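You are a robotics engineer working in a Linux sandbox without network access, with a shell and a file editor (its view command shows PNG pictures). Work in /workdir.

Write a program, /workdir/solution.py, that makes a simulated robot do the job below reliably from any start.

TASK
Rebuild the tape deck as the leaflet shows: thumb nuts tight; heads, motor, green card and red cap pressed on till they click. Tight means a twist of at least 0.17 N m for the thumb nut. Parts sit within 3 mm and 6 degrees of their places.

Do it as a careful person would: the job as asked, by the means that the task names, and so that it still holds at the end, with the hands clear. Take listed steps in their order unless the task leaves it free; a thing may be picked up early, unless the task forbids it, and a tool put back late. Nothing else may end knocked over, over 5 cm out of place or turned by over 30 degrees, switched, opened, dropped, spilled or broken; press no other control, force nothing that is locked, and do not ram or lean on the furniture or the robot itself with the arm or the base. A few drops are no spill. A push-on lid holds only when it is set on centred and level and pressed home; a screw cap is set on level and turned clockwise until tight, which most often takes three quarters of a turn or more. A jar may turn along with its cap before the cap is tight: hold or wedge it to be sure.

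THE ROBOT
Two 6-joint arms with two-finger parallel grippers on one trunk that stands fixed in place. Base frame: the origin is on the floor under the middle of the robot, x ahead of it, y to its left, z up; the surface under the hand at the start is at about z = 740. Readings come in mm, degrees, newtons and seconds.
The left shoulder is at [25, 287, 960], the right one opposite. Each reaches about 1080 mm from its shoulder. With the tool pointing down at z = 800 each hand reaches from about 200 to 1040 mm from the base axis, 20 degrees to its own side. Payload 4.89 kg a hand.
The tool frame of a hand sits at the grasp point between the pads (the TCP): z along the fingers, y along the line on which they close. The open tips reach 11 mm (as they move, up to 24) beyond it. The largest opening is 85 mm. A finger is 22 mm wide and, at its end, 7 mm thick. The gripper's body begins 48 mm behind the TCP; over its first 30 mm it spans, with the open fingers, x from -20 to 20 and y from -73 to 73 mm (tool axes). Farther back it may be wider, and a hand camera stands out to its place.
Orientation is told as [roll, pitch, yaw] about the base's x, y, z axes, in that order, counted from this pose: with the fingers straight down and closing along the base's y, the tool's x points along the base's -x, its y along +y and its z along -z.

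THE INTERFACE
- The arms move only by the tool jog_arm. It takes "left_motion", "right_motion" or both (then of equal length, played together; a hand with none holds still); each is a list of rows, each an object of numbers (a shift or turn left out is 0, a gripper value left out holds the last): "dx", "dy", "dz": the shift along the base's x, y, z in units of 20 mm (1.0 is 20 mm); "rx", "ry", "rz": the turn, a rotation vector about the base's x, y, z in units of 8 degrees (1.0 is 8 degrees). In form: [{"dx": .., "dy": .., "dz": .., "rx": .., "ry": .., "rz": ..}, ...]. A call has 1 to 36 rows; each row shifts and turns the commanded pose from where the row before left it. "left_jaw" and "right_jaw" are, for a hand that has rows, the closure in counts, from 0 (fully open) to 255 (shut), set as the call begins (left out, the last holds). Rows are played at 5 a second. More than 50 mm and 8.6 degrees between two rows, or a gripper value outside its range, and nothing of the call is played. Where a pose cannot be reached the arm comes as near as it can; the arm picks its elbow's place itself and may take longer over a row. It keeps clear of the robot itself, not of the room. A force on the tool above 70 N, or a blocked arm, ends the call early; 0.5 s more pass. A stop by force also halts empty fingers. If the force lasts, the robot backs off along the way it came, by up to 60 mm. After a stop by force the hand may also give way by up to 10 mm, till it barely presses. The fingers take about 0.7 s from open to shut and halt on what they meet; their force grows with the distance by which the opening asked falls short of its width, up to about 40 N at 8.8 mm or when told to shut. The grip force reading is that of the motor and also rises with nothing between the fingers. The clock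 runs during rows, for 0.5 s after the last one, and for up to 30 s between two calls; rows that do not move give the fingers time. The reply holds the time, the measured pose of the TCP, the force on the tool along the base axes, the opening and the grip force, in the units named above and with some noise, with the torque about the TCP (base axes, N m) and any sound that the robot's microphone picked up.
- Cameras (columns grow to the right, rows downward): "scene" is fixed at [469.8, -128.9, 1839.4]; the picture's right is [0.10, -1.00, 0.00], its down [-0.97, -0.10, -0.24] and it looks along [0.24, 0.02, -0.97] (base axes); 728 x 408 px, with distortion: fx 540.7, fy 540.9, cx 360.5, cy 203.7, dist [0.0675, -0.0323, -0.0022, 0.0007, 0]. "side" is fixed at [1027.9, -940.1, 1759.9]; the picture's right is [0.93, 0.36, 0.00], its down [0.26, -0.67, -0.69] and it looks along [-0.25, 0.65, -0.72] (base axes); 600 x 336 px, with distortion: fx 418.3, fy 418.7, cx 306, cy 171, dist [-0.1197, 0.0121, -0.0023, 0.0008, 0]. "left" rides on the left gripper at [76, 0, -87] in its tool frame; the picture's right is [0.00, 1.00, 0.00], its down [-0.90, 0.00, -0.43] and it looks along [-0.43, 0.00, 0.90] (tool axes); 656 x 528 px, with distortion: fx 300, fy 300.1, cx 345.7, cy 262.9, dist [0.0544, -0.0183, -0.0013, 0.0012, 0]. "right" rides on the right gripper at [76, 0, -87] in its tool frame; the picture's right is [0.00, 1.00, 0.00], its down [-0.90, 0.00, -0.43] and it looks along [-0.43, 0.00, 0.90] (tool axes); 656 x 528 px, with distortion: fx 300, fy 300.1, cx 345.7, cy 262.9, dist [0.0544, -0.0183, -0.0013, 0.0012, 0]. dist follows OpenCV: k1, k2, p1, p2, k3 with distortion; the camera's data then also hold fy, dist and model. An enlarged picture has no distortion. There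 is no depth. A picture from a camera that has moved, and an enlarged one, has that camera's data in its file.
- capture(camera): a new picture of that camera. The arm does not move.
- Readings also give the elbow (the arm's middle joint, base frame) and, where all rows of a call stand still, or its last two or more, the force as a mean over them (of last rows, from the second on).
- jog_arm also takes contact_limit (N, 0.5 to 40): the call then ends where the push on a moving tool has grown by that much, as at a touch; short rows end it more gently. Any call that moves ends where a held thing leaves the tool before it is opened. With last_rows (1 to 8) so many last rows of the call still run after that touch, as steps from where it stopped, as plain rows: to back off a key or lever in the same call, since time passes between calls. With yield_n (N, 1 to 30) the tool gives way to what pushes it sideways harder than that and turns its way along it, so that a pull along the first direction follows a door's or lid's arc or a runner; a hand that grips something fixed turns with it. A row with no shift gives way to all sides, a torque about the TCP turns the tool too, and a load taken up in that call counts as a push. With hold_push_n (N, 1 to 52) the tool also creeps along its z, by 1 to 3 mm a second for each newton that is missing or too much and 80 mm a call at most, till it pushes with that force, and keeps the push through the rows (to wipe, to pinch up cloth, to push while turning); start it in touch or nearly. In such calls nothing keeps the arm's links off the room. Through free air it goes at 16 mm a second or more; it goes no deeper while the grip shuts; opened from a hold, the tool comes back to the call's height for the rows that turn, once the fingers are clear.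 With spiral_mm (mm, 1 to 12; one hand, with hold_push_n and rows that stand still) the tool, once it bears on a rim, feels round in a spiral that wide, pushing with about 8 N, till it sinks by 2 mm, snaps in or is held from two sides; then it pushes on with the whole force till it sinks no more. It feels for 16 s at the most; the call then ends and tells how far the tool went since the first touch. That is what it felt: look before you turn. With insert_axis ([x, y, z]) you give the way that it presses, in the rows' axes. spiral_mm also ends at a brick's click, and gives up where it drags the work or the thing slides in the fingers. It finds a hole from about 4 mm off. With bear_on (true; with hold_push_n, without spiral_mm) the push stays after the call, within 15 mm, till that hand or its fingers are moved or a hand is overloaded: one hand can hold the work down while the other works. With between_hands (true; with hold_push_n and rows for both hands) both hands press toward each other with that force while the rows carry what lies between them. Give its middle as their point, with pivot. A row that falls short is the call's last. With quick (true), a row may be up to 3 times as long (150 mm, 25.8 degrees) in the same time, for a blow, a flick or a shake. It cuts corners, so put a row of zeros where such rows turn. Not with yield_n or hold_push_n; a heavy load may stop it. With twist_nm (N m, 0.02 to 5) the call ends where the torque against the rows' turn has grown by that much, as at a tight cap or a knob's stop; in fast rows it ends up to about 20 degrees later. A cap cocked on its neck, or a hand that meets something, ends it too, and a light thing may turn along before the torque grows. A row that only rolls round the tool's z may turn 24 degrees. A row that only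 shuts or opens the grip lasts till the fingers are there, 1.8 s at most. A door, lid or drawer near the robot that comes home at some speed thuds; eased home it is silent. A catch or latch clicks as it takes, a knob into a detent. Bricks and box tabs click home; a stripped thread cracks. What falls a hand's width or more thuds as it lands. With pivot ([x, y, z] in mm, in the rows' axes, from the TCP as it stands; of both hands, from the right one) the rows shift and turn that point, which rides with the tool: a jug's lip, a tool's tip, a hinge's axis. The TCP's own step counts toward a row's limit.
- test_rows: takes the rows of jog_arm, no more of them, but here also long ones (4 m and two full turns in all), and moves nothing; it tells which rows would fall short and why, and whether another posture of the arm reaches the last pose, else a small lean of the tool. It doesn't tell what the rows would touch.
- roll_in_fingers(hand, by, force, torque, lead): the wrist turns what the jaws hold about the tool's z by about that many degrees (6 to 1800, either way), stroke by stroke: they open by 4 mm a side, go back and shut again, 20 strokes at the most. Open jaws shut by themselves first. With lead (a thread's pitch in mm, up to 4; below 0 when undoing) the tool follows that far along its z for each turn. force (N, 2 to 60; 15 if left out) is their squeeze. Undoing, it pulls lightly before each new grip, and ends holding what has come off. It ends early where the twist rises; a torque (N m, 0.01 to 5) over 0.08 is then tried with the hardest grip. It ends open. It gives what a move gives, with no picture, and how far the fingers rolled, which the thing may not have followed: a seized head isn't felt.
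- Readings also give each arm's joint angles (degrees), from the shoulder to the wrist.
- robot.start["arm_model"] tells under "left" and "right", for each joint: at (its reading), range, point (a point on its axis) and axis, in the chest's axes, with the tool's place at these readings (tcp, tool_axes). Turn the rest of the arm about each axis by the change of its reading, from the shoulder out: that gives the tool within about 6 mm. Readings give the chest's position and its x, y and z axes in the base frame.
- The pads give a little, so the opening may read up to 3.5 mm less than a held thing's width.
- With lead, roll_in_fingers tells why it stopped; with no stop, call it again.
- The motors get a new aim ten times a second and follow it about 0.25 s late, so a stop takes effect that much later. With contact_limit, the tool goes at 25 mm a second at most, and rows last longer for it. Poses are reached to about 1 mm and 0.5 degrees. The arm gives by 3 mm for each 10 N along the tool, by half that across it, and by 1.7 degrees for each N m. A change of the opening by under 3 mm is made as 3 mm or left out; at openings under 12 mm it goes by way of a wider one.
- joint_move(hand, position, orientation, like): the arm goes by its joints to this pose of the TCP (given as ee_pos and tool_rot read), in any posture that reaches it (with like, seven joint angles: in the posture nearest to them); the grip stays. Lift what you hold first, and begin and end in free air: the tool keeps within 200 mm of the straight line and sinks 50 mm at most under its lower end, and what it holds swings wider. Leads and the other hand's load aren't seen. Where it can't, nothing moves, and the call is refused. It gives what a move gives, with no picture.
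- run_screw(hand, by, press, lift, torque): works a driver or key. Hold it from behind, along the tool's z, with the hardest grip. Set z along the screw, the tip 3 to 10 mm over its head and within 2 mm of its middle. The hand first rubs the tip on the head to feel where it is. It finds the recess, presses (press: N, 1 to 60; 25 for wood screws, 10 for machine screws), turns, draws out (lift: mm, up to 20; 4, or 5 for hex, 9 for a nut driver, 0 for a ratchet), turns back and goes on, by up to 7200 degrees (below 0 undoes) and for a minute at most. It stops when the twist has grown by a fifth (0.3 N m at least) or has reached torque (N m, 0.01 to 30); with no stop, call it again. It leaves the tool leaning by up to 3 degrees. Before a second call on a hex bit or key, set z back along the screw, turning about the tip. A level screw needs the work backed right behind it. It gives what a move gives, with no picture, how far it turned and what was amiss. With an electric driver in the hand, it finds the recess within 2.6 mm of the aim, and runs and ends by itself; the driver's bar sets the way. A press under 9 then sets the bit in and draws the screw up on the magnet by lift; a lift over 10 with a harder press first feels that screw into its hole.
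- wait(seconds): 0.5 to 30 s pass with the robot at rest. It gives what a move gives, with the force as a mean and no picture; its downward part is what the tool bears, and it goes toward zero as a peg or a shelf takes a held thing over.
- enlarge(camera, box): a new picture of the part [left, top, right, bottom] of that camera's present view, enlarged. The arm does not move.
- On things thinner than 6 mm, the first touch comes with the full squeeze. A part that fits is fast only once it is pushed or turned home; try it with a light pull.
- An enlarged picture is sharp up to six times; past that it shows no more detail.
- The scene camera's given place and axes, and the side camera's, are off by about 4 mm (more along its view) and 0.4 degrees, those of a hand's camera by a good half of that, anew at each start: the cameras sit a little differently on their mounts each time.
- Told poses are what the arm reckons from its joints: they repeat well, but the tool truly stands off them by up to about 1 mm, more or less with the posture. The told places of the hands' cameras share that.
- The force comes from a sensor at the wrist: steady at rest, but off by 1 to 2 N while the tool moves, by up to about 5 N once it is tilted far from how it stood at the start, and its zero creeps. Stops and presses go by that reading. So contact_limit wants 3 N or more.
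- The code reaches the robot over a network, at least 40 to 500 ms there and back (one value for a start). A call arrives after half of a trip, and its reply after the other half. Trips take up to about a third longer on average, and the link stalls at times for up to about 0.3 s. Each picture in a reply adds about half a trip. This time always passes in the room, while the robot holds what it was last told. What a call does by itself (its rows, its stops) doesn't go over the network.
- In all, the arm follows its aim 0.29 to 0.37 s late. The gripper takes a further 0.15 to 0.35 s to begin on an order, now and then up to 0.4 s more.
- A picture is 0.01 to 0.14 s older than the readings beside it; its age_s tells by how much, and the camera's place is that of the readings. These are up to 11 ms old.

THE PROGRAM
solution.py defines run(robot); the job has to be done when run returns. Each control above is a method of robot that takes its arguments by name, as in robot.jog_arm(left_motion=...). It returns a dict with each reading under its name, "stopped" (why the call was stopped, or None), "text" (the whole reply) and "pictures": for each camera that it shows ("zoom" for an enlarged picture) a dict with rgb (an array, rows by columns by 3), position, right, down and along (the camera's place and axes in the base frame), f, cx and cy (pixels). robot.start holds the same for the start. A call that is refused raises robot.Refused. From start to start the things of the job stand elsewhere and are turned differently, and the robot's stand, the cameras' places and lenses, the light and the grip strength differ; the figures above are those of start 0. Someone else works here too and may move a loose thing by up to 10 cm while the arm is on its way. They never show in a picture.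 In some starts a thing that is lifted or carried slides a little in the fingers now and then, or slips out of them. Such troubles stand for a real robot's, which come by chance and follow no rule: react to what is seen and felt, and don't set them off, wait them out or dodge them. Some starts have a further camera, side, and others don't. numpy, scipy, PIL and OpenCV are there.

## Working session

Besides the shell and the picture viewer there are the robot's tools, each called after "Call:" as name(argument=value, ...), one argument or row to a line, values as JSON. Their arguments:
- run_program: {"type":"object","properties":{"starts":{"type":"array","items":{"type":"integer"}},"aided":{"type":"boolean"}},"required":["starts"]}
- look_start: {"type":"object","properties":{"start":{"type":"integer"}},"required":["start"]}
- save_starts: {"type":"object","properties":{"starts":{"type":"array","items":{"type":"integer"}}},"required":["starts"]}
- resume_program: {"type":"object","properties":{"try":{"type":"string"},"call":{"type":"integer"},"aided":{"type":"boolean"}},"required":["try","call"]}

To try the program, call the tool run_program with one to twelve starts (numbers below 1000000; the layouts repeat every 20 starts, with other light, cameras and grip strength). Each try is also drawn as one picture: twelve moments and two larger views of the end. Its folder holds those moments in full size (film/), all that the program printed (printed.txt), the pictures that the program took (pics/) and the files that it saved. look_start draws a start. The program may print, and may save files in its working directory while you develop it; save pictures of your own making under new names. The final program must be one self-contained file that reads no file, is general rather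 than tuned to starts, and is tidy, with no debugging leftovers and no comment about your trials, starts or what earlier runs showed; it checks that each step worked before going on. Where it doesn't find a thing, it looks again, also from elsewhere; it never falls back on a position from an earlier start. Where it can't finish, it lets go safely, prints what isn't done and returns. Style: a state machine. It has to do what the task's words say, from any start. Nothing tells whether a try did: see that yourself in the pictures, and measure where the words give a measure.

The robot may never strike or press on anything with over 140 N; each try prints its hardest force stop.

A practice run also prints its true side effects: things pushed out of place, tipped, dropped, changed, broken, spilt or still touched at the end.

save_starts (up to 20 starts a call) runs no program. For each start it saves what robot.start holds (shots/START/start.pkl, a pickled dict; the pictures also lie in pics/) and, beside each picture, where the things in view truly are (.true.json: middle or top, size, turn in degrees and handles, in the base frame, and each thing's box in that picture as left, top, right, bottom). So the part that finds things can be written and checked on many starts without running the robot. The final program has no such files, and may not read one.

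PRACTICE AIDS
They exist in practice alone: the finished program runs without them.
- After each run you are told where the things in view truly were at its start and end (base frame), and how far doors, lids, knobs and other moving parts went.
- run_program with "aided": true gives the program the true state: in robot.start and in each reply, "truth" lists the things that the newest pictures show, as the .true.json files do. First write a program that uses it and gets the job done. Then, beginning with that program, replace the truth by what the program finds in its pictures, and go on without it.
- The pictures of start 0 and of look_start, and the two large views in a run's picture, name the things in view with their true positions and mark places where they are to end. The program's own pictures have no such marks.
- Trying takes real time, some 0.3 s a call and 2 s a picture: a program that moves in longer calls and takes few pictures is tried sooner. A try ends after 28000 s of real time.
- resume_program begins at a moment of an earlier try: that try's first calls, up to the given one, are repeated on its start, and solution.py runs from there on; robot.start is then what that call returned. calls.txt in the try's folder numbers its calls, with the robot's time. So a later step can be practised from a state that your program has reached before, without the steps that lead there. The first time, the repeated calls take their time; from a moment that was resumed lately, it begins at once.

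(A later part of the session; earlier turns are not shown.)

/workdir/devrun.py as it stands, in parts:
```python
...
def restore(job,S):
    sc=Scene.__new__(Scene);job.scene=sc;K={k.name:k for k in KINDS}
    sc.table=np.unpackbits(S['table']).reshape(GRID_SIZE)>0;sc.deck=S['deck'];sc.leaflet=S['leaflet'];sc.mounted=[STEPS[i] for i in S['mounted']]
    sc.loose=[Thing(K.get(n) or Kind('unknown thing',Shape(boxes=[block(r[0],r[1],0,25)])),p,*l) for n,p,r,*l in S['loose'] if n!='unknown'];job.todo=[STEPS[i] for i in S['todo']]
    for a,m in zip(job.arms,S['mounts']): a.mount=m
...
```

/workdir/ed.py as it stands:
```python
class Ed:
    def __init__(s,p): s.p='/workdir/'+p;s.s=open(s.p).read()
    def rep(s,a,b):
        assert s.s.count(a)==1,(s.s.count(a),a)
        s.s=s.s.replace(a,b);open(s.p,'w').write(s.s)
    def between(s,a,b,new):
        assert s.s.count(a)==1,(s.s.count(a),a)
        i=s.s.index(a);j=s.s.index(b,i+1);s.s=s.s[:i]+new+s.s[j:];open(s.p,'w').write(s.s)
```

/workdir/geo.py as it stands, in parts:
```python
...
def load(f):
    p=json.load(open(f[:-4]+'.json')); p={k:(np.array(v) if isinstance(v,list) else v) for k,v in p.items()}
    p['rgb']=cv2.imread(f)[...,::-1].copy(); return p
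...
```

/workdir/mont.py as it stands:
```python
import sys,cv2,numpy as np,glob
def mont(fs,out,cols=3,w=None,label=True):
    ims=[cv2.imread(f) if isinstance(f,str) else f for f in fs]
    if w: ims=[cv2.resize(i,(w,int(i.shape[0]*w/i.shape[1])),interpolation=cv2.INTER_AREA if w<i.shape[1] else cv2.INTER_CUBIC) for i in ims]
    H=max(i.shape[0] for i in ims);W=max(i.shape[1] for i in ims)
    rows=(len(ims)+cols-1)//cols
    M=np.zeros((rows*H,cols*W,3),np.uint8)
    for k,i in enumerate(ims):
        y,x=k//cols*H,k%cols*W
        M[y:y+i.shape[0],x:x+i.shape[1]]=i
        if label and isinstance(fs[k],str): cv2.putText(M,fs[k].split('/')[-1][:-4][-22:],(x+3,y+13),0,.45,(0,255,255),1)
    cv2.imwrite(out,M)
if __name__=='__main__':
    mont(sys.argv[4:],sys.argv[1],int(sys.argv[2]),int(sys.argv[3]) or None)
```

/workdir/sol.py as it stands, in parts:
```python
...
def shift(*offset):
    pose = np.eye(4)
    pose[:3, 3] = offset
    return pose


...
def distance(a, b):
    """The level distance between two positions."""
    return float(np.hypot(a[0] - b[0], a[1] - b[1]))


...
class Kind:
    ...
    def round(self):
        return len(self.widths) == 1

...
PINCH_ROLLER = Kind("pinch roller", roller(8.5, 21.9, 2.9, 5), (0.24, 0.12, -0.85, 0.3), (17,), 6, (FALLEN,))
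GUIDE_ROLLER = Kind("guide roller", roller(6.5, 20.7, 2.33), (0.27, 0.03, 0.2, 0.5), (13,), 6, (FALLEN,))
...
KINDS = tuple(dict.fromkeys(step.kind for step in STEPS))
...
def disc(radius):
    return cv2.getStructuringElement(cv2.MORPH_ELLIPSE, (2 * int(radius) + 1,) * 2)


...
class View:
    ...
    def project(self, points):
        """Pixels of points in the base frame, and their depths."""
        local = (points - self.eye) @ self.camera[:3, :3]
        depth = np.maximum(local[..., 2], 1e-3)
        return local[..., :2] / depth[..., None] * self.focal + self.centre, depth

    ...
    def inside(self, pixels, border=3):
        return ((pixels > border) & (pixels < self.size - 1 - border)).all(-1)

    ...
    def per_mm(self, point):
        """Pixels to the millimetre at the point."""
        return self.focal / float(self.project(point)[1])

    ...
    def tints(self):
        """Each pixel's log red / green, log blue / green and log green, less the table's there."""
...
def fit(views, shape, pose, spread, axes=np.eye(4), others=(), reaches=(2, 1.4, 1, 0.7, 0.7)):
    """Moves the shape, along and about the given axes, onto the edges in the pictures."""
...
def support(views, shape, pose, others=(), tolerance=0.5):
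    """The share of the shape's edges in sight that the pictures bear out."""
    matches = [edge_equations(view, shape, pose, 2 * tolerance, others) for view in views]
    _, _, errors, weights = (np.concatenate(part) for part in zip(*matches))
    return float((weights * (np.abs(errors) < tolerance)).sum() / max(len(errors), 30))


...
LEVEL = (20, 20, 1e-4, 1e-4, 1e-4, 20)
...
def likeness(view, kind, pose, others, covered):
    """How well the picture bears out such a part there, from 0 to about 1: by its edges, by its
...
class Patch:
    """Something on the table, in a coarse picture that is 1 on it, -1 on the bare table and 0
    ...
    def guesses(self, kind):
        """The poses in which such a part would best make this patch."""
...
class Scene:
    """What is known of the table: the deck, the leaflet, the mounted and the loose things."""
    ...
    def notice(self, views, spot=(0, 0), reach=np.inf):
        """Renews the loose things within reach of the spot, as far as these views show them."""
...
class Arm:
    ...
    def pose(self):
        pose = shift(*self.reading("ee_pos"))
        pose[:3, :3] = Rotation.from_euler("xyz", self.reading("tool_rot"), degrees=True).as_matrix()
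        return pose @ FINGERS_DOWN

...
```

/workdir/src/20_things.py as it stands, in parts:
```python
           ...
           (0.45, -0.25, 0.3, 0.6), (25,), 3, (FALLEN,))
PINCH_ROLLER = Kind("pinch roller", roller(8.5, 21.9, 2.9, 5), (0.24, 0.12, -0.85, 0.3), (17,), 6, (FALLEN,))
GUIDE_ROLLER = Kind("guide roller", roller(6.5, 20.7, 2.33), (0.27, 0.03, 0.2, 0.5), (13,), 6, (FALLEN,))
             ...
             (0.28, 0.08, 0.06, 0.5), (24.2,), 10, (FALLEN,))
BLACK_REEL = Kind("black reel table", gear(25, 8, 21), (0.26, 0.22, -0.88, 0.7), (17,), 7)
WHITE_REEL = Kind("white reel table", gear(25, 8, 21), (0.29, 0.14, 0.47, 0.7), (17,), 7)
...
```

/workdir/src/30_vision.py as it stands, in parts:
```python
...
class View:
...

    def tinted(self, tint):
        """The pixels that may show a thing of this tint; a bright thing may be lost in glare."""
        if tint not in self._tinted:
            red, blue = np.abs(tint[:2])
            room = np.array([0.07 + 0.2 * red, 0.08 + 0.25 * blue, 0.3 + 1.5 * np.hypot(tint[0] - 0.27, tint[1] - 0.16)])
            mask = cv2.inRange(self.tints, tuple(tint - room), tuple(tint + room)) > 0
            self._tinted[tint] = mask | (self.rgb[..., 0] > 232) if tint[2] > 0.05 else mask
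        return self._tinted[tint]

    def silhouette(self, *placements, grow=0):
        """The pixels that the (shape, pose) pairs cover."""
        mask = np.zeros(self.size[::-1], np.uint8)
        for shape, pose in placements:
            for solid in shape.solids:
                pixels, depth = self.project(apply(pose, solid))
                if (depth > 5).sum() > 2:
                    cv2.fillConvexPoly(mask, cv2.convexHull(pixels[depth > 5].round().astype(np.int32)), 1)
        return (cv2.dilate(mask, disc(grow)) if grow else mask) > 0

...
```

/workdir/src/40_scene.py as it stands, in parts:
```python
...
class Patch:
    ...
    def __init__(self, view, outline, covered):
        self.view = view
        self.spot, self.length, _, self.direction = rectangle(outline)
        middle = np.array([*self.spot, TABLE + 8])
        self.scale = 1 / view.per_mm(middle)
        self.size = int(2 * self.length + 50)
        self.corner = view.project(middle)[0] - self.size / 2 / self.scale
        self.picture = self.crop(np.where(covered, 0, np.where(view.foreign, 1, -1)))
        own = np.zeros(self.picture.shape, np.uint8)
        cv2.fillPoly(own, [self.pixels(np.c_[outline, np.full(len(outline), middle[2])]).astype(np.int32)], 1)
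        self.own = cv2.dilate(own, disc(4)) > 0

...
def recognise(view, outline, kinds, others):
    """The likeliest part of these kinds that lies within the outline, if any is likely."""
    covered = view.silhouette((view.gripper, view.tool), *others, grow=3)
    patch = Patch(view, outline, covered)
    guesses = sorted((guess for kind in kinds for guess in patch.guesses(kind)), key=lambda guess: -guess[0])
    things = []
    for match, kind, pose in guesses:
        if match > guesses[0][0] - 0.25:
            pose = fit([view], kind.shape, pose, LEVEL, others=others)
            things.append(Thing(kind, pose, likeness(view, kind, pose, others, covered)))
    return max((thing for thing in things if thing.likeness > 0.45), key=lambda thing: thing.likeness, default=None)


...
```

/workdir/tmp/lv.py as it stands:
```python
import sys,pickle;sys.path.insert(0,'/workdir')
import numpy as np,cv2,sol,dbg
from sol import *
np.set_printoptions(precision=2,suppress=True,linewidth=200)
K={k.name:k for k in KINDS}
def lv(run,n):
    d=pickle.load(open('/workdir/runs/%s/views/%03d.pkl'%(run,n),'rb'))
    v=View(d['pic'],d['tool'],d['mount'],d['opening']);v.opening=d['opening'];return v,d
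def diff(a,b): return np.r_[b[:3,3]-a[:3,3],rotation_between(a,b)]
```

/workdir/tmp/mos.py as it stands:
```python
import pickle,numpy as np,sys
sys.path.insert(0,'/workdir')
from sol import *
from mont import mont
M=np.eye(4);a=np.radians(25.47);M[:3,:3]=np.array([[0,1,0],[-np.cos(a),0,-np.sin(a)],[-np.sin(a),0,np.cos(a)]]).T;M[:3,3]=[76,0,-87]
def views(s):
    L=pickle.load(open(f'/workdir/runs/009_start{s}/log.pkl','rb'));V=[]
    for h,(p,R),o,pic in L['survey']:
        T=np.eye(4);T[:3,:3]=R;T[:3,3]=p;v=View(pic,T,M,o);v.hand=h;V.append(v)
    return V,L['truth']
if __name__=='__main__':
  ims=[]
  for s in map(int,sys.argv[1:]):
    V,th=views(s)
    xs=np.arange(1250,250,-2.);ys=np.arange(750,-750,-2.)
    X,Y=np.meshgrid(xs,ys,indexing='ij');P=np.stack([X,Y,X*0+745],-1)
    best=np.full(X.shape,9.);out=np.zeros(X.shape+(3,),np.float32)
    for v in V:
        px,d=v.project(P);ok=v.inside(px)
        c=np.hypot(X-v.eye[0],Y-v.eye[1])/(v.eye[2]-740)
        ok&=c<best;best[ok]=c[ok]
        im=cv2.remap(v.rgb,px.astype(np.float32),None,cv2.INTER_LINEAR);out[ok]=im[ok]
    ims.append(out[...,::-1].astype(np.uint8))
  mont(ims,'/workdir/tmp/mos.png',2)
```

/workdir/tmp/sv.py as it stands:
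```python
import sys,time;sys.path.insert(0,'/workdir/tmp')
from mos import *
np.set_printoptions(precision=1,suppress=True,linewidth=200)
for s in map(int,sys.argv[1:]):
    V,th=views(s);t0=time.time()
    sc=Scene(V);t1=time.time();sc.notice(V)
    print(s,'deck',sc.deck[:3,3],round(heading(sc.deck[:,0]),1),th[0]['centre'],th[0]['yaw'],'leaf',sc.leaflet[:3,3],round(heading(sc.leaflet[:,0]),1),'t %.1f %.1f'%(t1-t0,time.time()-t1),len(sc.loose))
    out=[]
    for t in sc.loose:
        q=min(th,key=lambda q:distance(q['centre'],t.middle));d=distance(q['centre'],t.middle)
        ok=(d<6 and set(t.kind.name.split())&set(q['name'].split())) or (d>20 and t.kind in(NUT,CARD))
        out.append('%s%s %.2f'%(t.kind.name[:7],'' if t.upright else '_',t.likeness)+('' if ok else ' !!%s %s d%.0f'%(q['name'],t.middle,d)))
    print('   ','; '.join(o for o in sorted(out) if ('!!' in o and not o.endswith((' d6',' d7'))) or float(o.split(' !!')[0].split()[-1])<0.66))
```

View /workdir/tmp/o.png

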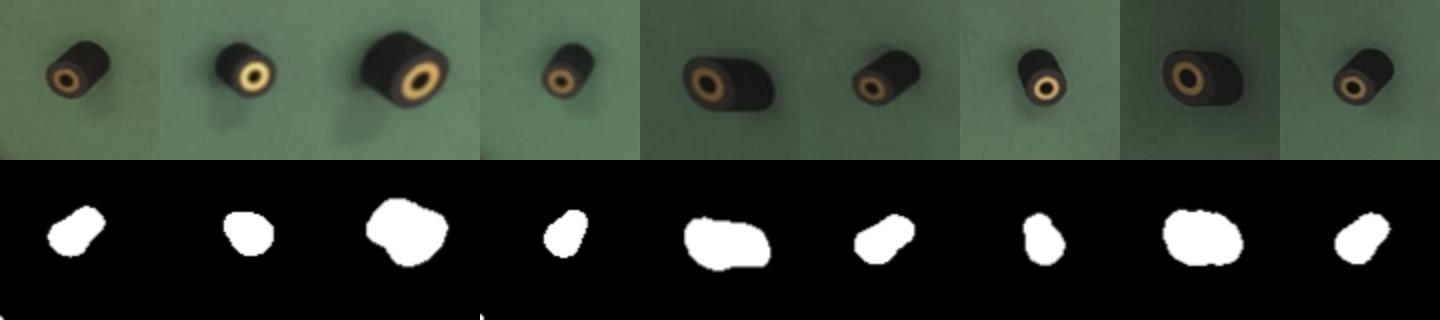

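```bash
cd /workdir && python3 - <<'E'
from ed import Ed
e=Ed('src/30_vision.py')
e.between('    def tinted(','    def silhouette(','''    def tinted(self, tint):
        """The pixels that may show a thing of this tint; a dark thing may look any darker, and a
        bright one may be lost in glare."""
        if tint not in self._tinted:
            red, blue = np.abs(tint[:2])
            hue = np.hypot(tint[0] - 0.27, tint[1] - 0.16)
            room = np.array([0.07 + 0.2 * red, 0.08 + 0.25 * blue, 0.3 + 1.5 * hue])
            darker = np.array([0, 0, 5.0 * (tint[2] < -0.6)])
            mask = cv2.inRange(self.tints, tuple(tint - room - darker), tuple(tint + room)) > 0
            self._tinted[tint] = mask | (self.rgb[..., 0] > 232) if tint[2] > 0.05 else mask
        return self._tinted[tint]

''')
e=Ed('src/20_things.py')
e.rep('(0.24, 0.12, -0.85, 0.3)','(0.24, 0.12, -0.65, 0.3)')
e.rep('(0.26, 0.22, -0.88, 0.7)','(0.26, 0.22, -0.75, 0.7)')
E
sh build.sh; timeout 500 python3 tmp/sv.py 20 21 22 23 24 25 26 27 28 29 2>&1 | sed 's/deck.*leaf//' | paste - - | cut -c1-250
```

```text
20  [922.  -10.2 740. ] 2.1 t 1.6 1.9 19	    
21  [ 992.6 -185.6  740. ] 3.2 t 1.5 2.0 19	    
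22  [874. -66. 740.] 0.0 t 1.6 2.0 19	    idler g 0.63; motor_ 0.62
23  [994.2 127.  740. ] -2.9 t 1.5 2.2 19	    
24  [933.8 -61.8 740. ] -2.3 t 1.6 2.1 19	    unknown 0.00 !!pinch roller [ 608.5 -243.2  752.5] d1
25  [906.7 -77.8 740. ] -8.4 t 1.6 2.1 19	    
26  [883.5   5.9 740. ] -0.2 t 1.5 2.2 19	    
27  [912.4 -71.4 740. ] 0.2 t 1.4 2.1 19	    
28  [883.8  82.2 740. ] 1.6 t 1.5 2.1 19	    motor_ 0.63; white r 0.64
29  [ 922.4 -127.2  740. ] 1.5 t 1.5 2.0 19	    idler g 0.64
```

```bash
cd /workdir && cat > tmp/q.py <<'E'
import sys;sys.path.insert(0,'/workdir/tmp')
from mos import *
import sol
V,th=views(24);sc=Scene(V)
r=sol.recognise
def rec(view,outline,kinds,others):
    t=r(view,outline,kinds,others)
    if t is None:
        print(outline.mean(0),len(outline),view.eye);p=np.array([608.,-243,751]);px=view.project(p)[0].astype(int)
        b=view.silhouette((PINCH_ROLLER.shape,shift(608,-243,740)));print(np.percentile(view.tints[b],(10,30,50,70,90),axis=0).round(2),view.rgb[b].mean(0),view.tinted(PINCH_ROLLER.colour[:3])[b].mean())
    return t
sol.recognise=rec
sc.notice(V)
E
python3 tmp/q.py | head -8
```

```text
[ 608.6053  -242.10527] 38 [ 703.9        -330.15184357 1166.29986749]
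[[ 0.09 -0.18 -1.17]
 [ 0.17  0.03 -0.8 ]
 [ 0.24  0.08 -0.6 ]
 [ 0.34  0.14 -0.37]
 [ 0.4   0.16  0.35]] [76.92463533 70.54943274 54.33306321] 0.5129659643435981
[ 608.3281  -242.64062] 64 [ 703.9        -330.15184357 1166.29986749]
[[ 0.09 -0.18 -1.17]
```

```bash
cd /workdir && cat > tmp/q.py <<'E'
import sys;sys.path.insert(0,'/workdir/tmp')
from mos import *
import sol
V,th=views(24);sc=Scene(V)
r=sol.recognise
def rec(view,outline,kinds,others):
    t=r(view,outline,kinds,others)
    if t is None:
        covered = view.silhouette((view.gripper, view.tool), *others, grow=3)
        patch = Patch(view, outline, covered)
        gs = sorted((guess for kind in kinds for guess in patch.guesses(kind)), key=lambda guess: -guess[0])
        for m,k,p in gs[:5]:
            q=fit([view],k.shape,p,LEVEL,others=others);print(k.name,round(m,2),p[:3,3].round(1),p[2,2].round(),q[:3,3].round(1),likeness(view,k,q,others,covered),support([view],k.shape,q,others),view.per_mm(q[:3,3]))
        print()
    return t
sol.recognise=rec
sc.notice(V)
E
python3 tmp/q.py | head -14
```

```text
guide roller 0.94 [ 607.5 -241.9  740. ] 1.0 [ 608.1 -240.3  740. ] 0.39300549626405257 0.5004143714904785 1.590331957309798
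thumb nut 0.71 [ 602.  -247.9  752.3] 0.0 [ 601.2 -248.   752.3] 0.3313425253716156 0.2389674037694931 1.6583860725713881
guide roller 0.71 [ 601.1 -234.4  746.5] 0.0 [ 601.  -235.1  746.5] 0.29187856587115335 0.3062880337238312 1.6327044613078678
guide roller 0.71 [ 614.4 -250.3  746.5] 0.0 [ 614.5 -250.9  746.5] 0.29187855826263986 0.3062880039215088 1.6050986948070458
pinch roller 0.68 [ 609.2 -242.7  740. ] 1.0 [ 607.8 -242.7  740. ] 0.8682219838941252 0.969072163105011 1.591113801796443

guide roller 0.99 [ 606.6 -241.7  740. ] 1.0 [ 605.8 -241.8  740. ] 0.3684565099429095 0.31820055842399597 1.5950295442774018
guide roller 0.76 [ 601.  -234.1  746.5] 0.0 [ 600.9 -235.2  746.5] 0.28971993445352745 0.31698644161224365 1.632929760008781
guide roller 0.76 [ 614.3 -250.   746.5] 0.0 [ 614.6 -250.7  746.5] 0.28971993445352745 0.31698647141456604 1.6048167635981405
thumb nut 0.74 [ 602.  -247.6  752.3] 0.0 [ 600.9 -247.2  752.3] 0.3291144681084321 0.19363750517368317 1.65889327448685
pinch roller 0.73 [ 609.1 -242.5  740. ] 1.0 [ 607.8 -242.7  740. ] 0.8682219838941252 0.969072163105011 1.5911138007079844
```

```bash
cd /workdir && python3 - <<'E'
from ed import Ed
e=Ed('src/40_scene.py')
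e.rep('self.own = cv2.dilate(own, disc(4)) > 0','self.own = cv2.dilate(own, disc(7)) > 0')
e.rep('if match > guesses[0][0] - 0.25:','if match > guesses[0][0] - 0.3:')
E
sh build.sh; cat > tmp/t_scene.py <<'E'
"""regression on saved single scene views"""
import sys,glob;sys.path.insert(0,'/workdir/tmp')
from lv import *
import devrun
class J: arms=[]
n=bad=0;low=[]
for run in sys.argv[1:]:
  seen=0
  for f in sorted(glob.glob('/workdir/runs/%s/views/*.pkl'%run)):
    d=pickle.load(open(f,'rb'))
    if d.get('what')!='scene': continue
    seen+=1
    if seen>32: break
    v,d=lv(run,int(f[-7:-4]));j=J();devrun.restore(j,d['state']);sc=j.scene
    cand=[t for t in sc.loose if t.kind is j.todo[0].kind and v.inside(v.project(t.middle)[0])]
    if not cand: continue
    t=min(cand,key=lambda t:np.linalg.norm(v.project(t.middle)[0]-v.size/2));sc.loose.remove(t);sc.loose=[q for q in sc.loose if q.kind in KINDS]
    sc.notice([v],t.middle,30);new=[q for q in sc.loose if distance(q.middle,t.middle)<30];n+=1
    m=[q for q in new if q.kind is t.kind and distance(q.middle,t.middle)<1.5 and abs(q.pose[:3,2]@t.pose[:3,2])>.99 and (q.pose[:3,2]@t.pose[:3,2]>0 or t.kind in(GUIDE_ROLLER,PINCH_ROLLER))]
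    if not m or any(q.kind not in KINDS for q in new): bad+=1;print(run,f[-7:-4],t.kind.name,round(t.likeness,2),[(q.kind.name,round(q.likeness,2),round(distance(q.middle,t.middle),1)) for q in new])
    else: low.append((round(m[0].likeness,2),t.kind.name,run,f[-7:-4]))
print(n,bad,sorted(low)[:6])
E
(timeout 500 python3 tmp/sv.py 20 21 22 23 24 25 26 27 28 29 2>&1 | sed 's/deck.*leaf//' | paste - - | cut -c25-250) & python3 tmp/t_scene.py 019_start40 019_start41 019_start43 019_start44 019_start46 > tmp/o.txt; wait; cat tmp/o.txt
```

```text
2.1 t 1.9 2.3 19	    
 ] 3.2 t 1.8 2.4 19	    
 t 1.8 2.4 19	    idler g 0.63; motor_ 0.62
-2.9 t 1.8 2.7 19	    
-2.3 t 1.8 2.3 19	    
-8.4 t 1.8 2.4 19	    
-0.2 t 1.4 2.3 19	    
0.2 t 1.6 2.6 19	    
1.6 t 1.5 2.2 19	    motor_ 0.63; white r 0.64
 ] 1.5 t 1.5 2.1 19	    idler g 0.64
019_start40 086 green card 0.72 [('green card', 0.76, 2.4)]
019_start46 074 audio head 0.61 [('audio head', 0.79, 2.5)]
019_start46 077 audio head 0.61 [('audio head', 0.82, 2.5)]
019_start46 083 audio head 0.6 [('audio head', 0.81, 2.4)]Traceback (most recent call last):
  File "/workdir/tmp/t_scene.py", line 14, in <module>
    v,d=lv(run,int(f[-7:-4]));j=J();devrun.restore(j,d['state']);sc=j.scene
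                                                     ~^^^^^^^^^
KeyError: 'state'
```

Call:
run_program(
  starts=[45,47,48,49,50,51,52,53],
)

```text
start 45: the program ran to its end; ended at 1485 s after 529 calls; force stops 0; side effects: none; picture: runs/020_start45/film.png
truly, at the start (base frame, mm): deck chassis middle [711.0, -125.0, 779.0], turned 107.0 degrees; dull drum half middle [631.0, 96.0, 752.0], turned -75.0 degrees; shiny drum half middle [554.0, -469.0, 751.0], turned 12.0 degrees; large cam gear middle [697.0, 195.0, 749.0], turned 14.0 degrees; reel table middle [903.0, -530.0, 751.0], turned 154.0 degrees; reel table middle [823.0, 305.0, 751.0], turned -19.0 degrees; idler gear middle [814.0, -475.0, 748.0], turned 112.0 degrees; small gear middle [847.0, 207.0, 748.0], turned -24.0 degrees; guide roller middle [622.0, -430.0, 750.0], turned -33.0 degrees; guide roller middle [822.0, 97.0, 750.0], turned -41.0 degrees; pinch roller middle [461.0, 45.0, 751.0], turned 18.0 degrees; bridge bar middle [548.0, -120.0, 744.0], turned -90.0 degrees; roller cap middle [559.0, 164.0, 745.0], turned 40.0 degrees; loading motor middle [550.0, -311.0, 752.0], turned -109.0 degrees; erase head middle [721.0, 322.0, 747.0], turned -49.0 degrees; audio head middle [770.0, -384.0, 748.0], turned -163.0 degrees
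truly, at the end (base frame, mm): deck chassis middle [710.0, -125.0, 779.0], turned 106.0 degrees; dull drum half middle [684.0, -163.0, 782.0], turned 46.0 degrees; shiny drum half middle [684.0, -163.0, 795.0], turned 28.0 degrees; large cam gear middle [738.0, -14.0, 775.0], turned 15.0 degrees; reel table middle [782.0, -172.0, 777.0], turned 140.0 degrees; reel table middle [757.0, -86.0, 777.0], turned -45.0 degrees; idler gear middle [770.0, -129.0, 774.0], turned 128.0 degrees; small gear middle [697.0, -20.0, 774.0], turned -74.0 degrees; guide roller middle [717.0, -210.0, 779.0], turned -107.0 degrees; guide roller middle [686.0, -106.0, 779.0], turned -114.0 degrees; pinch roller middle [672.0, -67.0, 779.0], turned 4.0 degrees; bridge bar middle [632.0, -148.0, 804.0], turned -74.0 degrees; roller cap middle [672.0, -67.0, 796.0], turned 40.0 degrees; loading motor middle [658.0, -25.0, 783.0], turned 166.0 degrees; erase head middle [747.0, -235.0, 779.0], turned 105.0 degrees; audio head middle [649.0, -107.0, 778.0], turned 106.0 degrees
The tape deck is rebuilt.

start 47: the program ran to its end; ended at 1460 s after 530 calls; force stops 0; side effects: none; picture: runs/020_start47/film.png
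truly, at the start (base frame, mm): deck chassis middle [712.0, 22.0, 779.0], turned -1.0 degrees; dull drum half middle [573.0, 367.0, 752.0], turned 114.0 degrees; shiny drum half middle [580.0, -324.0, 751.0], turned -83.0 degrees; large cam gear middle [880.0, 261.0, 749.0], turned 68.0 degrees; reel table middle [473.0, -204.0, 751.0], turned -118.0 degrees; reel table middle [698.0, 316.0, 751.0], turned -46.0 degrees; idler gear middle [809.0, -242.0, 748.0], turned 36.0 degrees; small gear middle [718.0, 206.0, 748.0], turned 21.0 degrees; guide roller middle [870.0, -223.0, 750.0], turned -39.0 degrees; guide roller middle [789.0, 313.0, 750.0], turned -36.0 degrees; pinch roller middle [875.0, -290.0, 751.0], turned -137.0 degrees; bridge bar middle [540.0, -14.0, 744.0], turned -88.0 degrees; roller cap middle [483.0, 129.0, 745.0], turned 54.0 degrees; loading motor middle [687.0, -365.0, 752.0], turned -101.0 degrees; erase head middle [802.0, 376.0, 747.0], turned -55.0 degrees; audio head middle [668.0, -194.0, 748.0], turned -66.0 degrees
truly, at the end (base frame, mm): deck chassis middle [712.0, 24.0, 779.0], turned -1.0 degrees; dull drum half middle [682.0, 59.0, 782.0], turned -142.0 degrees; shiny drum half middle [683.0, 60.0, 795.0], turned -54.0 degrees; large cam gear middle [809.0, -36.0, 775.0], turned 157.0 degrees; reel table middle [645.0, -32.0, 777.0], turned -134.0 degrees; reel table middle [735.0, -33.0, 777.0], turned -77.0 degrees; idler gear middle [690.0, -32.0, 774.0], turned 80.0 degrees; small gear middle [816.0, 5.0, 774.0], turned -85.0 degrees; guide roller middle [737.0, 41.0, 779.0], turned -9.0 degrees; guide roller middle [628.0, 42.0, 779.0], turned -52.0 degrees; pinch roller middle [778.0, 43.0, 779.0], turned -93.0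 degrees; bridge bar middle [713.0, 106.0, 804.0], turned 0.0 degrees; roller cap middle [778.0, 43.0, 796.0], turned 129.0 degrees; loading motor middle [822.0, 44.0, 783.0], turned -151.0 degrees; erase head middle [596.0, 21.0, 779.0], turned 0.0 degrees; audio head middle [746.0, 77.0, 779.0], turned -2.0 degrees
The tape deck is rebuilt.

start 48: the program ran to its end; ended at 1376 s after 497 calls; force stops 0; side effects: none; picture: runs/020_start48/film.png
truly, at the start (base frame, mm): deck chassis middle [688.0, 76.0, 779.0], turned -87.0 degrees; dull drum half middle [835.0, 463.0, 752.0], turned -24.0 degrees; shiny drum half middle [884.0, -264.0, 751.0], turned 48.0 degrees; large cam gear middle [501.0, 397.0, 749.0], turned -31.0 degrees; reel table middle [637.0, -298.0, 751.0], turned -70.0 degrees; reel table middle [627.0, 282.0, 751.0], turned -99.0 degrees; idler gear middle [770.0, -120.0, 748.0], turned -67.0 degrees; small gear middle [697.0, 298.0, 748.0], turned -79.0 degrees; guide roller middle [556.0, -167.0, 750.0], turned -17.0 degrees; guide roller middle [836.0, 7.0, 750.0], turned 69.0 degrees; pinch roller middle [589.0, -143.0, 751.0], turned -83.0 degrees; bridge bar middle [549.0, 133.0, 744.0], turned -85.0 degrees; roller cap middle [502.0, 263.0, 745.0], turned -20.0 degrees; loading motor middle [783.0, -373.0, 752.0], turned 65.0 degrees; erase head middle [693.0, 350.0, 747.0], turned -134.0 degrees; audio head middle [491.0, 139.0, 748.0], turned -40.0 degrees
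truly, at the end (base frame, mm): deck chassis middle [687.0, 76.0, 779.0], turned -87.0 degrees; dull drum half middle [722.0, 108.0, 782.0], turned -35.0 degrees; shiny drum half middle [722.0, 108.0, 795.0], turned 81.0 degrees; large cam gear middle [635.0, -25.0, 775.0], turned -43.0 degrees; reel table middle [628.0, 139.0, 777.0], turned -112.0 degrees; reel table middle [633.0, 49.0, 777.0], turned -126.0 degrees; idler gear middle [630.0, 94.0, 774.0], turned -19.0 degrees; small gear middle [676.0, -29.0, 774.0], turned -107.0 degrees; guide roller middle [707.0, 53.0, 779.0], turned -44.0 degrees; guide roller middle [701.0, 161.0, 779.0], turned 177.0 degrees; pinch roller middle [711.0, 12.0, 779.0], turned -110.0 degrees; bridge bar middle [770.0, 80.0, 804.0], turned 93.0 degrees; roller cap middle [711.0, 11.0, 796.0], turned -2.0 degrees; loading motor middle [715.0, -32.0, 783.0], turned -133.0 degrees; erase head middle [677.0, 192.0, 779.0], turned -90.0 degrees; audio head middle [743.0, 45.0, 779.0], turned -88.0 degrees
The tape deck is rebuilt.

start 49: the program ran to its end; ended at 775 s after 437 calls; force stops 0; side effects: none; picture: runs/020_start49/film.png
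truly, at the start (base frame, mm): deck chassis middle [736.0, -113.0, 779.0], turned -88.0 degrees; dull drum half middle [937.0, 295.0, 752.0], turned 160.0 degrees; shiny drum half middle [775.0, -312.0, 751.0], turned -84.0 degrees; large cam gear middle [567.0, 117.0, 749.0], turned -165.0 degrees; reel table middle [855.0, -398.0, 751.0], turned 100.0 degrees; reel table middle [530.0, -117.0, 751.0], turned -122.0 degrees; idler gear middle [648.0, -414.0, 748.0], turned 131.0 degrees; small gear middle [895.0, 202.0, 748.0], turned -55.0 degrees; guide roller middle [847.0, -316.0, 750.0], turned -45.0 degrees; guide roller middle [758.0, 192.0, 750.0], turned 19.0 degrees; pinch roller middle [882.0, -99.0, 751.0], turned 132.0 degrees; bridge bar middle [599.0, -131.0, 744.0], turned -86.0 degrees; roller cap middle [819.0, 82.0, 745.0], turned -166.0 degrees; loading motor middle [538.0, -228.0, 752.0], turned 125.0 degrees; erase head middle [544.0, -15.0, 747.0], turned -141.0 degrees; audio head middle [670.0, -326.0, 748.0], turned 28.0 degrees
truly, at the end (base frame, mm): deck chassis middle [736.0, -113.0, 779.0], turned -88.0 degrees; dull drum half middle [771.0, -82.0, 782.0], turned -93.0 degrees; shiny drum half middle [771.0, -81.0, 795.0], turned -67.0 degrees; large cam gear middle [567.0, 117.0, 749.0], turned -165.0 degrees; reel table middle [855.0, -398.0, 751.0], turned 100.0 degrees; reel table middle [530.0, -117.0, 751.0], turned -122.0 degrees; idler gear middle [648.0, -414.0, 748.0], turned 131.0 degrees; small gear middle [895.0, 202.0, 748.0], turned -55.0 degrees; guide roller middle [920.0, -315.0, 751.0], turned -123.0 degrees; guide roller middle [751.0, -29.0, 779.0], turned -54.0 degrees; pinch roller middle [759.0, -178.0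, 779.0], turned 106.0 degrees; bridge bar middle [599.0, -131.0, 744.0], turned -86.0 degrees; roller cap middle [819.0, 82.0, 745.0], turned -166.0 degrees; loading motor middle [538.0, -228.0, 752.0], turned 125.0 degrees; erase head middle [544.0, -15.0, 747.0], turned -141.0 degrees; audio head middle [670.0, -326.0, 748.0], turned 28.0 degrees
Stopped, because there is no guide roller that a hand can take.
Not mounted: guide roller, audio head, erase head, red cap, green card, motor, black reel table, idler gear, white reel table, small gear, large cam gear, bridge bar, thumb nut, thumb nut

start 50: the program ran to its end; ended at 1539 s after 534 calls; force stops 0; side effects: none; picture: runs/020_start50/film.png
truly, at the start (base frame, mm): deck chassis middle [723.0, -21.0, 779.0], turned -79.0 degrees; dull drum half middle [677.0, 205.0, 752.0], turned -118.0 degrees; shiny drum half middle [526.0, -484.0, 751.0], turned 67.0 degrees; large cam gear middle [545.0, 223.0, 749.0], turned -107.0 degrees; reel table middle [577.0, -308.0, 751.0], turned 98.0 degrees; reel table middle [625.0, 339.0, 751.0], turned -110.0 degrees; idler gear middle [631.0, -471.0, 748.0], turned -77.0 degrees; small gear middle [816.0, 301.0, 748.0], turned 161.0 degrees; guide roller middle [670.0, -399.0, 750.0], turned 129.0 degrees; guide roller middle [809.0, 173.0, 750.0], turned -23.0 degrees; pinch roller middle [815.0, -440.0, 751.0], turned 69.0 degrees; bridge bar middle [536.0, 43.0, 744.0], turned -90.0 degrees; roller cap middle [817.0, 253.0, 745.0], turned 129.0 degrees; loading motor middle [605.0, -247.0, 752.0], turned -79.0 degrees; erase head middle [478.0, -44.0, 747.0], turned -19.0 degrees; audio head middle [660.0, -276.0, 748.0], turned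 -37.0 degrees
truly, at the end (base frame, mm): deck chassis middle [722.0, -22.0, 779.0], turned -78.0 degrees; dull drum half middle [751.0, 15.0, 782.0], turned -2.0 degrees; shiny drum half middle [751.0, 15.0, 795.0], turned 108.0 degrees; large cam gear middle [685.0, -129.0, 775.0], turned -111.0 degrees; reel table middle [654.0, 32.0, 777.0], turned 110.0 degrees; reel table middle [672.0, -57.0, 777.0], turned -143.0 degrees; idler gear middle [663.0, -12.0, 774.0], turned -50.0 degrees; small gear middle [726.0, -127.0, 774.0], turned 128.0 degrees; guide roller middle [745.0, -42.0, 779.0], turned -160.0 degrees; guide roller middle [723.0, 64.0, 779.0], turned -101.0 degrees; pinch roller middle [755.0, -82.0, 779.0], turned 83.0 degrees; bridge bar middle [803.0, -6.0, 804.0], turned 101.0 degrees; roller cap middle [755.0, -82.0, 796.0], turned -159.0 degrees; loading motor middle [766.0, -125.0, 783.0], turned 158.0 degrees; erase head middle [695.0, 91.0, 779.0], turned 100.0 degrees; audio head middle [782.0, -44.0, 778.0], turned -78.0 degrees
The tape deck is rebuilt.

start 51: the program ran to its end; ended at 1092 s after 472 calls; force stops 0; side effects: none; picture: runs/020_start51/film.png
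truly, at the start (base frame, mm): deck chassis middle [780.0, 4.0, 779.0], turned -90.0 degrees; dull drum half middle [883.0, 411.0, 752.0], turned -180.0 degrees; shiny drum half middle [999.0, -402.0, 751.0], turned -129.0 degrees; large cam gear middle [1008.0, 303.0, 749.0], turned 58.0 degrees; reel table middle [763.0, -292.0, 751.0], turned -62.0 degrees; reel table middle [584.0, 291.0, 751.0], turned -77.0 degrees; idler gear middle [801.0, -223.0, 748.0], turned 2.0 degrees; small gear middle [675.0, 432.0, 748.0], turned -31.0 degrees; guide roller middle [659.0, -388.0, 750.0], turned 157.0 degrees; guide roller middle [566.0, 13.0, 750.0], turned 148.0 degrees; pinch roller middle [678.0, -301.0, 751.0], turned 141.0 degrees; bridge bar middle [558.0, -173.0, 744.0], turned -91.0 degrees; roller cap middle [529.0, 283.0, 745.0], turned -17.0 degrees; loading motor middle [704.0, -176.0, 752.0], turned 59.0 degrees; erase head middle [668.0, 250.0, 747.0], turned 23.0 degrees; audio head middle [697.0, -388.0, 748.0], turned -165.0 degrees
truly, at the end (base frame, mm): deck chassis middle [777.0, 2.0, 779.0], turned -91.0 degrees; dull drum half middle [814.0, 31.0, 782.0], turned -75.0 degrees; shiny drum half middle [814.0, 31.0, 795.0], turned -116.0 degrees; large cam gear middle [1008.0, 303.0, 749.0], turned 58.0 degrees; reel table middle [763.0, -292.0, 751.0], turned -62.0 degrees; reel table middle [584.0, 291.0, 751.0], turned -77.0 degrees; idler gear middle [801.0, -223.0, 748.0], turned 2.0 degrees; small gear middle [675.0, 432.0, 748.0], turned -31.0 degrees; guide roller middle [795.0, -22.0, 779.0], turned -128.0 degrees; guide roller middle [796.0, 86.0, 779.0], turned -109.0 degrees; pinch roller middle [796.0, -64.0, 779.0], turned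 142.0 degrees; bridge bar middle [558.0, -173.0, 744.0], turned -91.0 degrees; roller cap middle [529.0, 283.0, 745.0], turned -17.0 degrees; loading motor middle [704.0, -176.0, 752.0], turned 59.0 degrees; erase head middle [668.0, 250.0, 747.0], turned 23.0 degrees; audio head middle [859.0, -44.0, 772.0], turned 48.0 degrees
Stopped, because there is no audio head that a hand can take.
Not mounted: audio head, erase head, red cap, green card, motor, black reel table, idler gear, white reel table, small gear, large cam gear, bridge bar, thumb nut, thumb nut

start 52: the program ran to its end; ended at 1280 s after 487 calls; force stops 0; side effects: none; picture: runs/020_start52/film.png
truly, at the start (base frame, mm): deck chassis middle [648.0, 96.0, 779.0], turned -91.0 degrees; dull drum half middle [568.0, 478.0, 752.0], turned -121.0 degrees; shiny drum half middle [712.0, -126.0, 751.0], turned -83.0 degrees; large cam gear middle [739.0, 357.0, 749.0], turned -37.0 degrees; reel table middle [524.0, -163.0, 751.0], turned -133.0 degrees; reel table middle [493.0, 308.0, 751.0], turned 38.0 degrees; idler gear middle [797.0, -99.0, 748.0], turned -128.0 degrees; small gear middle [805.0, 243.0, 748.0], turned 121.0 degrees; guide roller middle [685.0, -331.0, 750.0], turned 77.0 degrees; guide roller middle [561.0, 368.0, 750.0], turned 113.0 degrees; pinch roller middle [727.0, -223.0, 751.0], turned -148.0 degrees; bridge bar middle [500.0, 24.0, 744.0], turned -85.0 degrees; roller cap middle [771.0, 427.0, 745.0], turned 87.0 degrees; loading motor middle [523.0, -267.0, 752.0], turned 140.0 degrees; erase head middle [650.0, 361.0, 747.0], turned -15.0 degrees; audio head middle [636.0, -129.0, 748.0], turned 37.0 degrees
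truly, at the end (base frame, mm): deck chassis middle [647.0, 95.0, 779.0], turned -92.0 degrees; dull drum half middle [684.0, 124.0, 782.0], turned 73.0 degrees; shiny drum half middle [684.0, 124.0, 795.0], turned -84.0 degrees; large cam gear middle [586.0, -1.0, 775.0], turned -39.0 degrees; reel table middle [593.0, 163.0, 777.0], turned -165.0 degrees; reel table middle [590.0, 73.0, 777.0], turned 50.0 degrees; idler gear middle [592.0, 118.0, 774.0], turned -55.0 degrees; small gear middle [627.0, -8.0, 774.0], turned 89.0 degrees; guide roller middle [664.0, 71.0, 779.0], turned 151.0 degrees; guide roller middle [668.0, 179.0, 779.0], turned 37.0 degrees; pinch roller middle [665.0, 29.0, 779.0], turned -165.0 degrees; bridge bar middle [729.0, 92.0, 804.0], turned 88.0 degrees; roller cap middle [665.0, 29.0, 796.0], turned 155.0 degrees; loading motor middle [666.0, -15.0, 783.0], turned 13.0 degrees; erase head middle [646.0, 211.0, 778.0], turned 88.0 degrees; audio head middle [700.0, 60.0, 778.0], turned -92.0 degrees
The tape deck is rebuilt.

start 53: the program ran to its end; ended at 1847 s after 799 calls; force stops 0; side effects: none; picture: runs/020_start53/film.png
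truly, at the start (base frame, mm): deck chassis middle [731.0, -61.0, 779.0], turned -89.0 degrees; dull drum half middle [694.0, 134.0, 752.0], turned -94.0 degrees; shiny drum half middle [507.0, -282.0, 751.0], turned -113.0 degrees; large cam gear middle [848.0, 377.0, 749.0], turned 1.0 degrees; reel table middle [790.0, -280.0, 751.0], turned -5.0 degrees; reel table middle [645.0, 276.0, 751.0], turned 96.0 degrees; idler gear middle [719.0, -405.0, 748.0], turned 97.0 degrees; small gear middle [872.0, 76.0, 748.0], turned -43.0 degrees; guide roller middle [674.0, -384.0, 750.0], turned -172.0 degrees; guide roller middle [820.0, 321.0, 750.0], turned -176.0 degrees; pinch roller middle [500.0, -51.0, 751.0], turned 180.0 degrees; bridge bar middle [573.0, -44.0, 744.0], turned -96.0 degrees; roller cap middle [484.0, 62.0, 745.0], turned 135.0 degrees; loading motor middle [619.0, -247.0, 752.0], turned -165.0 degrees; erase head middle [522.0, 222.0, 747.0], turned 6.0 degrees; audio head middle [672.0, -265.0, 748.0], turned -91.0 degrees
truly, at the end (base frame, mm): deck chassis middle [732.0, -60.0, 779.0], turned -89.0 degrees; dull drum half middle [768.0, -30.0, 782.0], turned 26.0 degrees; shiny drum half middle [768.0, -30.0, 795.0], turned -81.0 degrees; large cam gear middle [676.0, -160.0, 775.0], turned 2.0 degrees; reel table middle [675.0, 4.0, 777.0], turned -34.0 degrees; reel table middle [676.0, -85.0, 777.0], turned 68.0 degrees; idler gear middle [676.0, -41.0, 774.0], turned 159.0 degrees; small gear middle [717.0, -165.0, 774.0], turned -72.0 degrees; guide roller middle [751.0, -84.0, 779.0], turned -95.0 degrees; guide roller middle [749.0, 24.0, 779.0], turned 125.0 degrees; pinch roller middle [754.0, -126.0, 779.0], turned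 148.0 degrees; bridge bar middle [815.0, -59.0, 804.0], turned -89.0 degrees; roller cap middle [753.0, -126.0, 796.0], turned -164.0 degrees; loading motor middle [756.0, -170.0, 783.0], turned 48.0 degrees; erase head middle [726.0, 56.0, 778.0], turned 91.0 degrees; audio head middle [787.0, -93.0, 778.0], turned -89.0 degrees
Stopped, because there is no thumb nut that a hand can take.
Not mounted: thumb nut
```

```bash
cd /workdir && python3 an.py 020 14 | cut -c1-210
```

```text
##### 020_start45 16:08:19 END real=2436 wall=16:48:55 mem=354 snaps 5 nips T-TT spirals ea eg lines 11
  aim/small gear @386: SOUND 387 ['heard: thud']
  aim/small gear @386: TROUBLE the left arm was stopped in row 7 (left hand): the held thing left the tool; the commanded pose is now the measured one open 0.0 grip 23
  search small gear @389
  search small gear @391
  search/small gear @391: TROUBLE there is no small gear that a hand can take open 85.0 grip 0
  survey small gear @391
  aim/thumb nut @484: #148 deck change [-1.4 0.78 0. -0. -0. 0.13] support 0.61
  release/thumb nut @498: #149 pre [ 0.27 -1.09 1.58] support 0.54
  aim/thumb nut @511: #155 deck change [ 0.81 -0.51 0. -0. 0. -0.12] support 0.61
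  release/thumb nut @523: #156 pre [-0.42 -1.08 0.48] support 0.48
  check/thumb nut @526: #157 deck change [-0.02 0.34 0. 0. -0. 0.17] support 0.53
##### 020_start47 16:08:51 END real=2368 wall=16:48:19 mem=344 snaps 5 nips TTT spirals ea audio ee eg lines 7
  pick/shiny drum @74: TROUBLE the fingers missed the shiny drum half open 0.0 grip 32
  search shiny drum @80
  pick/erase head @213: TROUBLE the left arm was stopped in row 5 (left hand): the held thing left the tool; the commanded pose is now the measured one open 0.0 grip 29
  search erase head @221
  search thumb nut @472
  search/thumb nut @472: TROUBLE there is no thumb nut that a hand can take open 32.8 grip 0
  survey thumb nut @473
##### 020_start48 16:08:53 END real=2336 wall=16:47:48 mem=336 snaps 5 nips TTT spirals ea audio audio ee erase erase eg eb lines 3
  pick/dull drum  @56: TROUBLE the fingers missed the dull drum half open 0.0 grip 33
  search dull drum  @62
  push erase head @248
##### 020_start49 16:08:48 END real=915 wall=16:24:03 mem=350 snaps 0 nips T spirals  lines 33
  pick/pinch roll @115: TROUBLE the right arm was stopped in row 5 (right hand): the held thing left the tool; the commanded pose is now the measured one open 0.0 grip 29
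  search pinch roll @123
  pick/guide roll @164: TROUBLE the right arm was stopped in row 6 (right hand): the held thing left the tool; the commanded pose is now the measured one open 0.0 grip 31
  search guide roll @172
  search guide roll @174
  search/guide roll @174: TROUBLE there is no guide roller that a hand can take open 85.2 grip 0
  survey guide roll @174
  search guide roll @206
  search/guide roll @206: TROUBLE there is no guide roller that a hand can take open 85.2 grip 0
  survey guide roll @206
  search guide roll @238
  search/guide roll @238: TROUBLE there is no guide roller that a hand can take open 85.2 grip 0
  survey guide roll @238
  search guide roll @270
##### 020_start50 16:08:19 END real=2647 wall=16:52:25 mem=368 snaps 5 nips -TT-T spirals ea ee erase eg el lines 9
  search shiny drum @71
  search/shiny drum @71: TROUBLE there is no shiny drum half that a hand can take open 33.2 grip 0
  survey shiny drum @72
  search shiny drum @103
  pick/pinch roll @153: TROUBLE the fingers missed the pinch roller open 0.0 grip 28
  search pinch roll @159
  set_aside/motor @343: #95 held [12.66 0.36 28.05] change [ 1.79 0.02 -0.92 0.01 6.72 0.01] support 0.85 [0.77 0.81]
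  check/bridge bar @476: DOUBT 4.276890591024085
  release/thumb nut @499: #151 pre [-0.53 -0.79 1.83] support 0.51
##### 020_start51 16:08:18 END real=1293 wall=16:29:51 mem=355 snaps 0 nips T spirals ep pinch ea audio audio lines 36
  pick/guide roll @147: TROUBLE the fingers missed the guide roller open 0.0 grip 35
  search guide roll @153
  release/audio head @223: #65 pre [-0.15 -0.27 5.98] support 0.49
  check/audio head @226: DOUBT None
  retake audio head @229
  retake/audio head @229: TROUBLE the fingers missed the audio head open 0.0 grip 32
  search audio head @235
  search audio head @237
  search audio head @239
  search/audio head @239: TROUBLE there is no audio head that a hand can take open 85.1 grip 0
  survey audio head @239
  search audio head @271
  search/audio head @271: TROUBLE there is no audio head that a hand can take open 85.1 grip 0
  survey audio head @271
##### 020_start52 16:08:49 END real=2283 wall=16:46:51 mem=355 snaps 5 nips TTT spirals ee eg em lines 2
  push red cap @253
  release/white reel @378: #120 pre [0.16 0.26 0.15] support 0.52
##### 020_start53 16:08:17 END real=2502 wall=16:49:59 mem=369 snaps 5 nips T----T spirals ea ee eg green el lines 39
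  search shiny drum @69
  pick/pinch roll @115: TROUBLE the fingers missed the pinch roller open 0.0 grip 34
  search pinch roll @121
  lower/large cam  @407: TROUBLE the large cam gear does not go on open 15.6 grip 41
  aim/large cam  @413: #135 held [ 0.12 0.13 37.94] change [ 0.04 -0.01 7.73 -0. 0.59 0. ] support 0.47 [0.29 0.39]
  check/thumb nut @472: DOUBT None
  retake thumb nut @475
  retake/thumb nut @475: TROUBLE the fingers missed the thumb nut open 0.0 grip 30
  search thumb nut @481
  search thumb nut @509
  search/thumb nut @509: TROUBLE there is no thumb nut that a hand can take open 32.8 grip 0
  survey thumb nut @510
  search thumb nut @542
  search/thumb nut @542: TROUBLE there is no thumb nut that a hand can take open 84.7 grip 0
```

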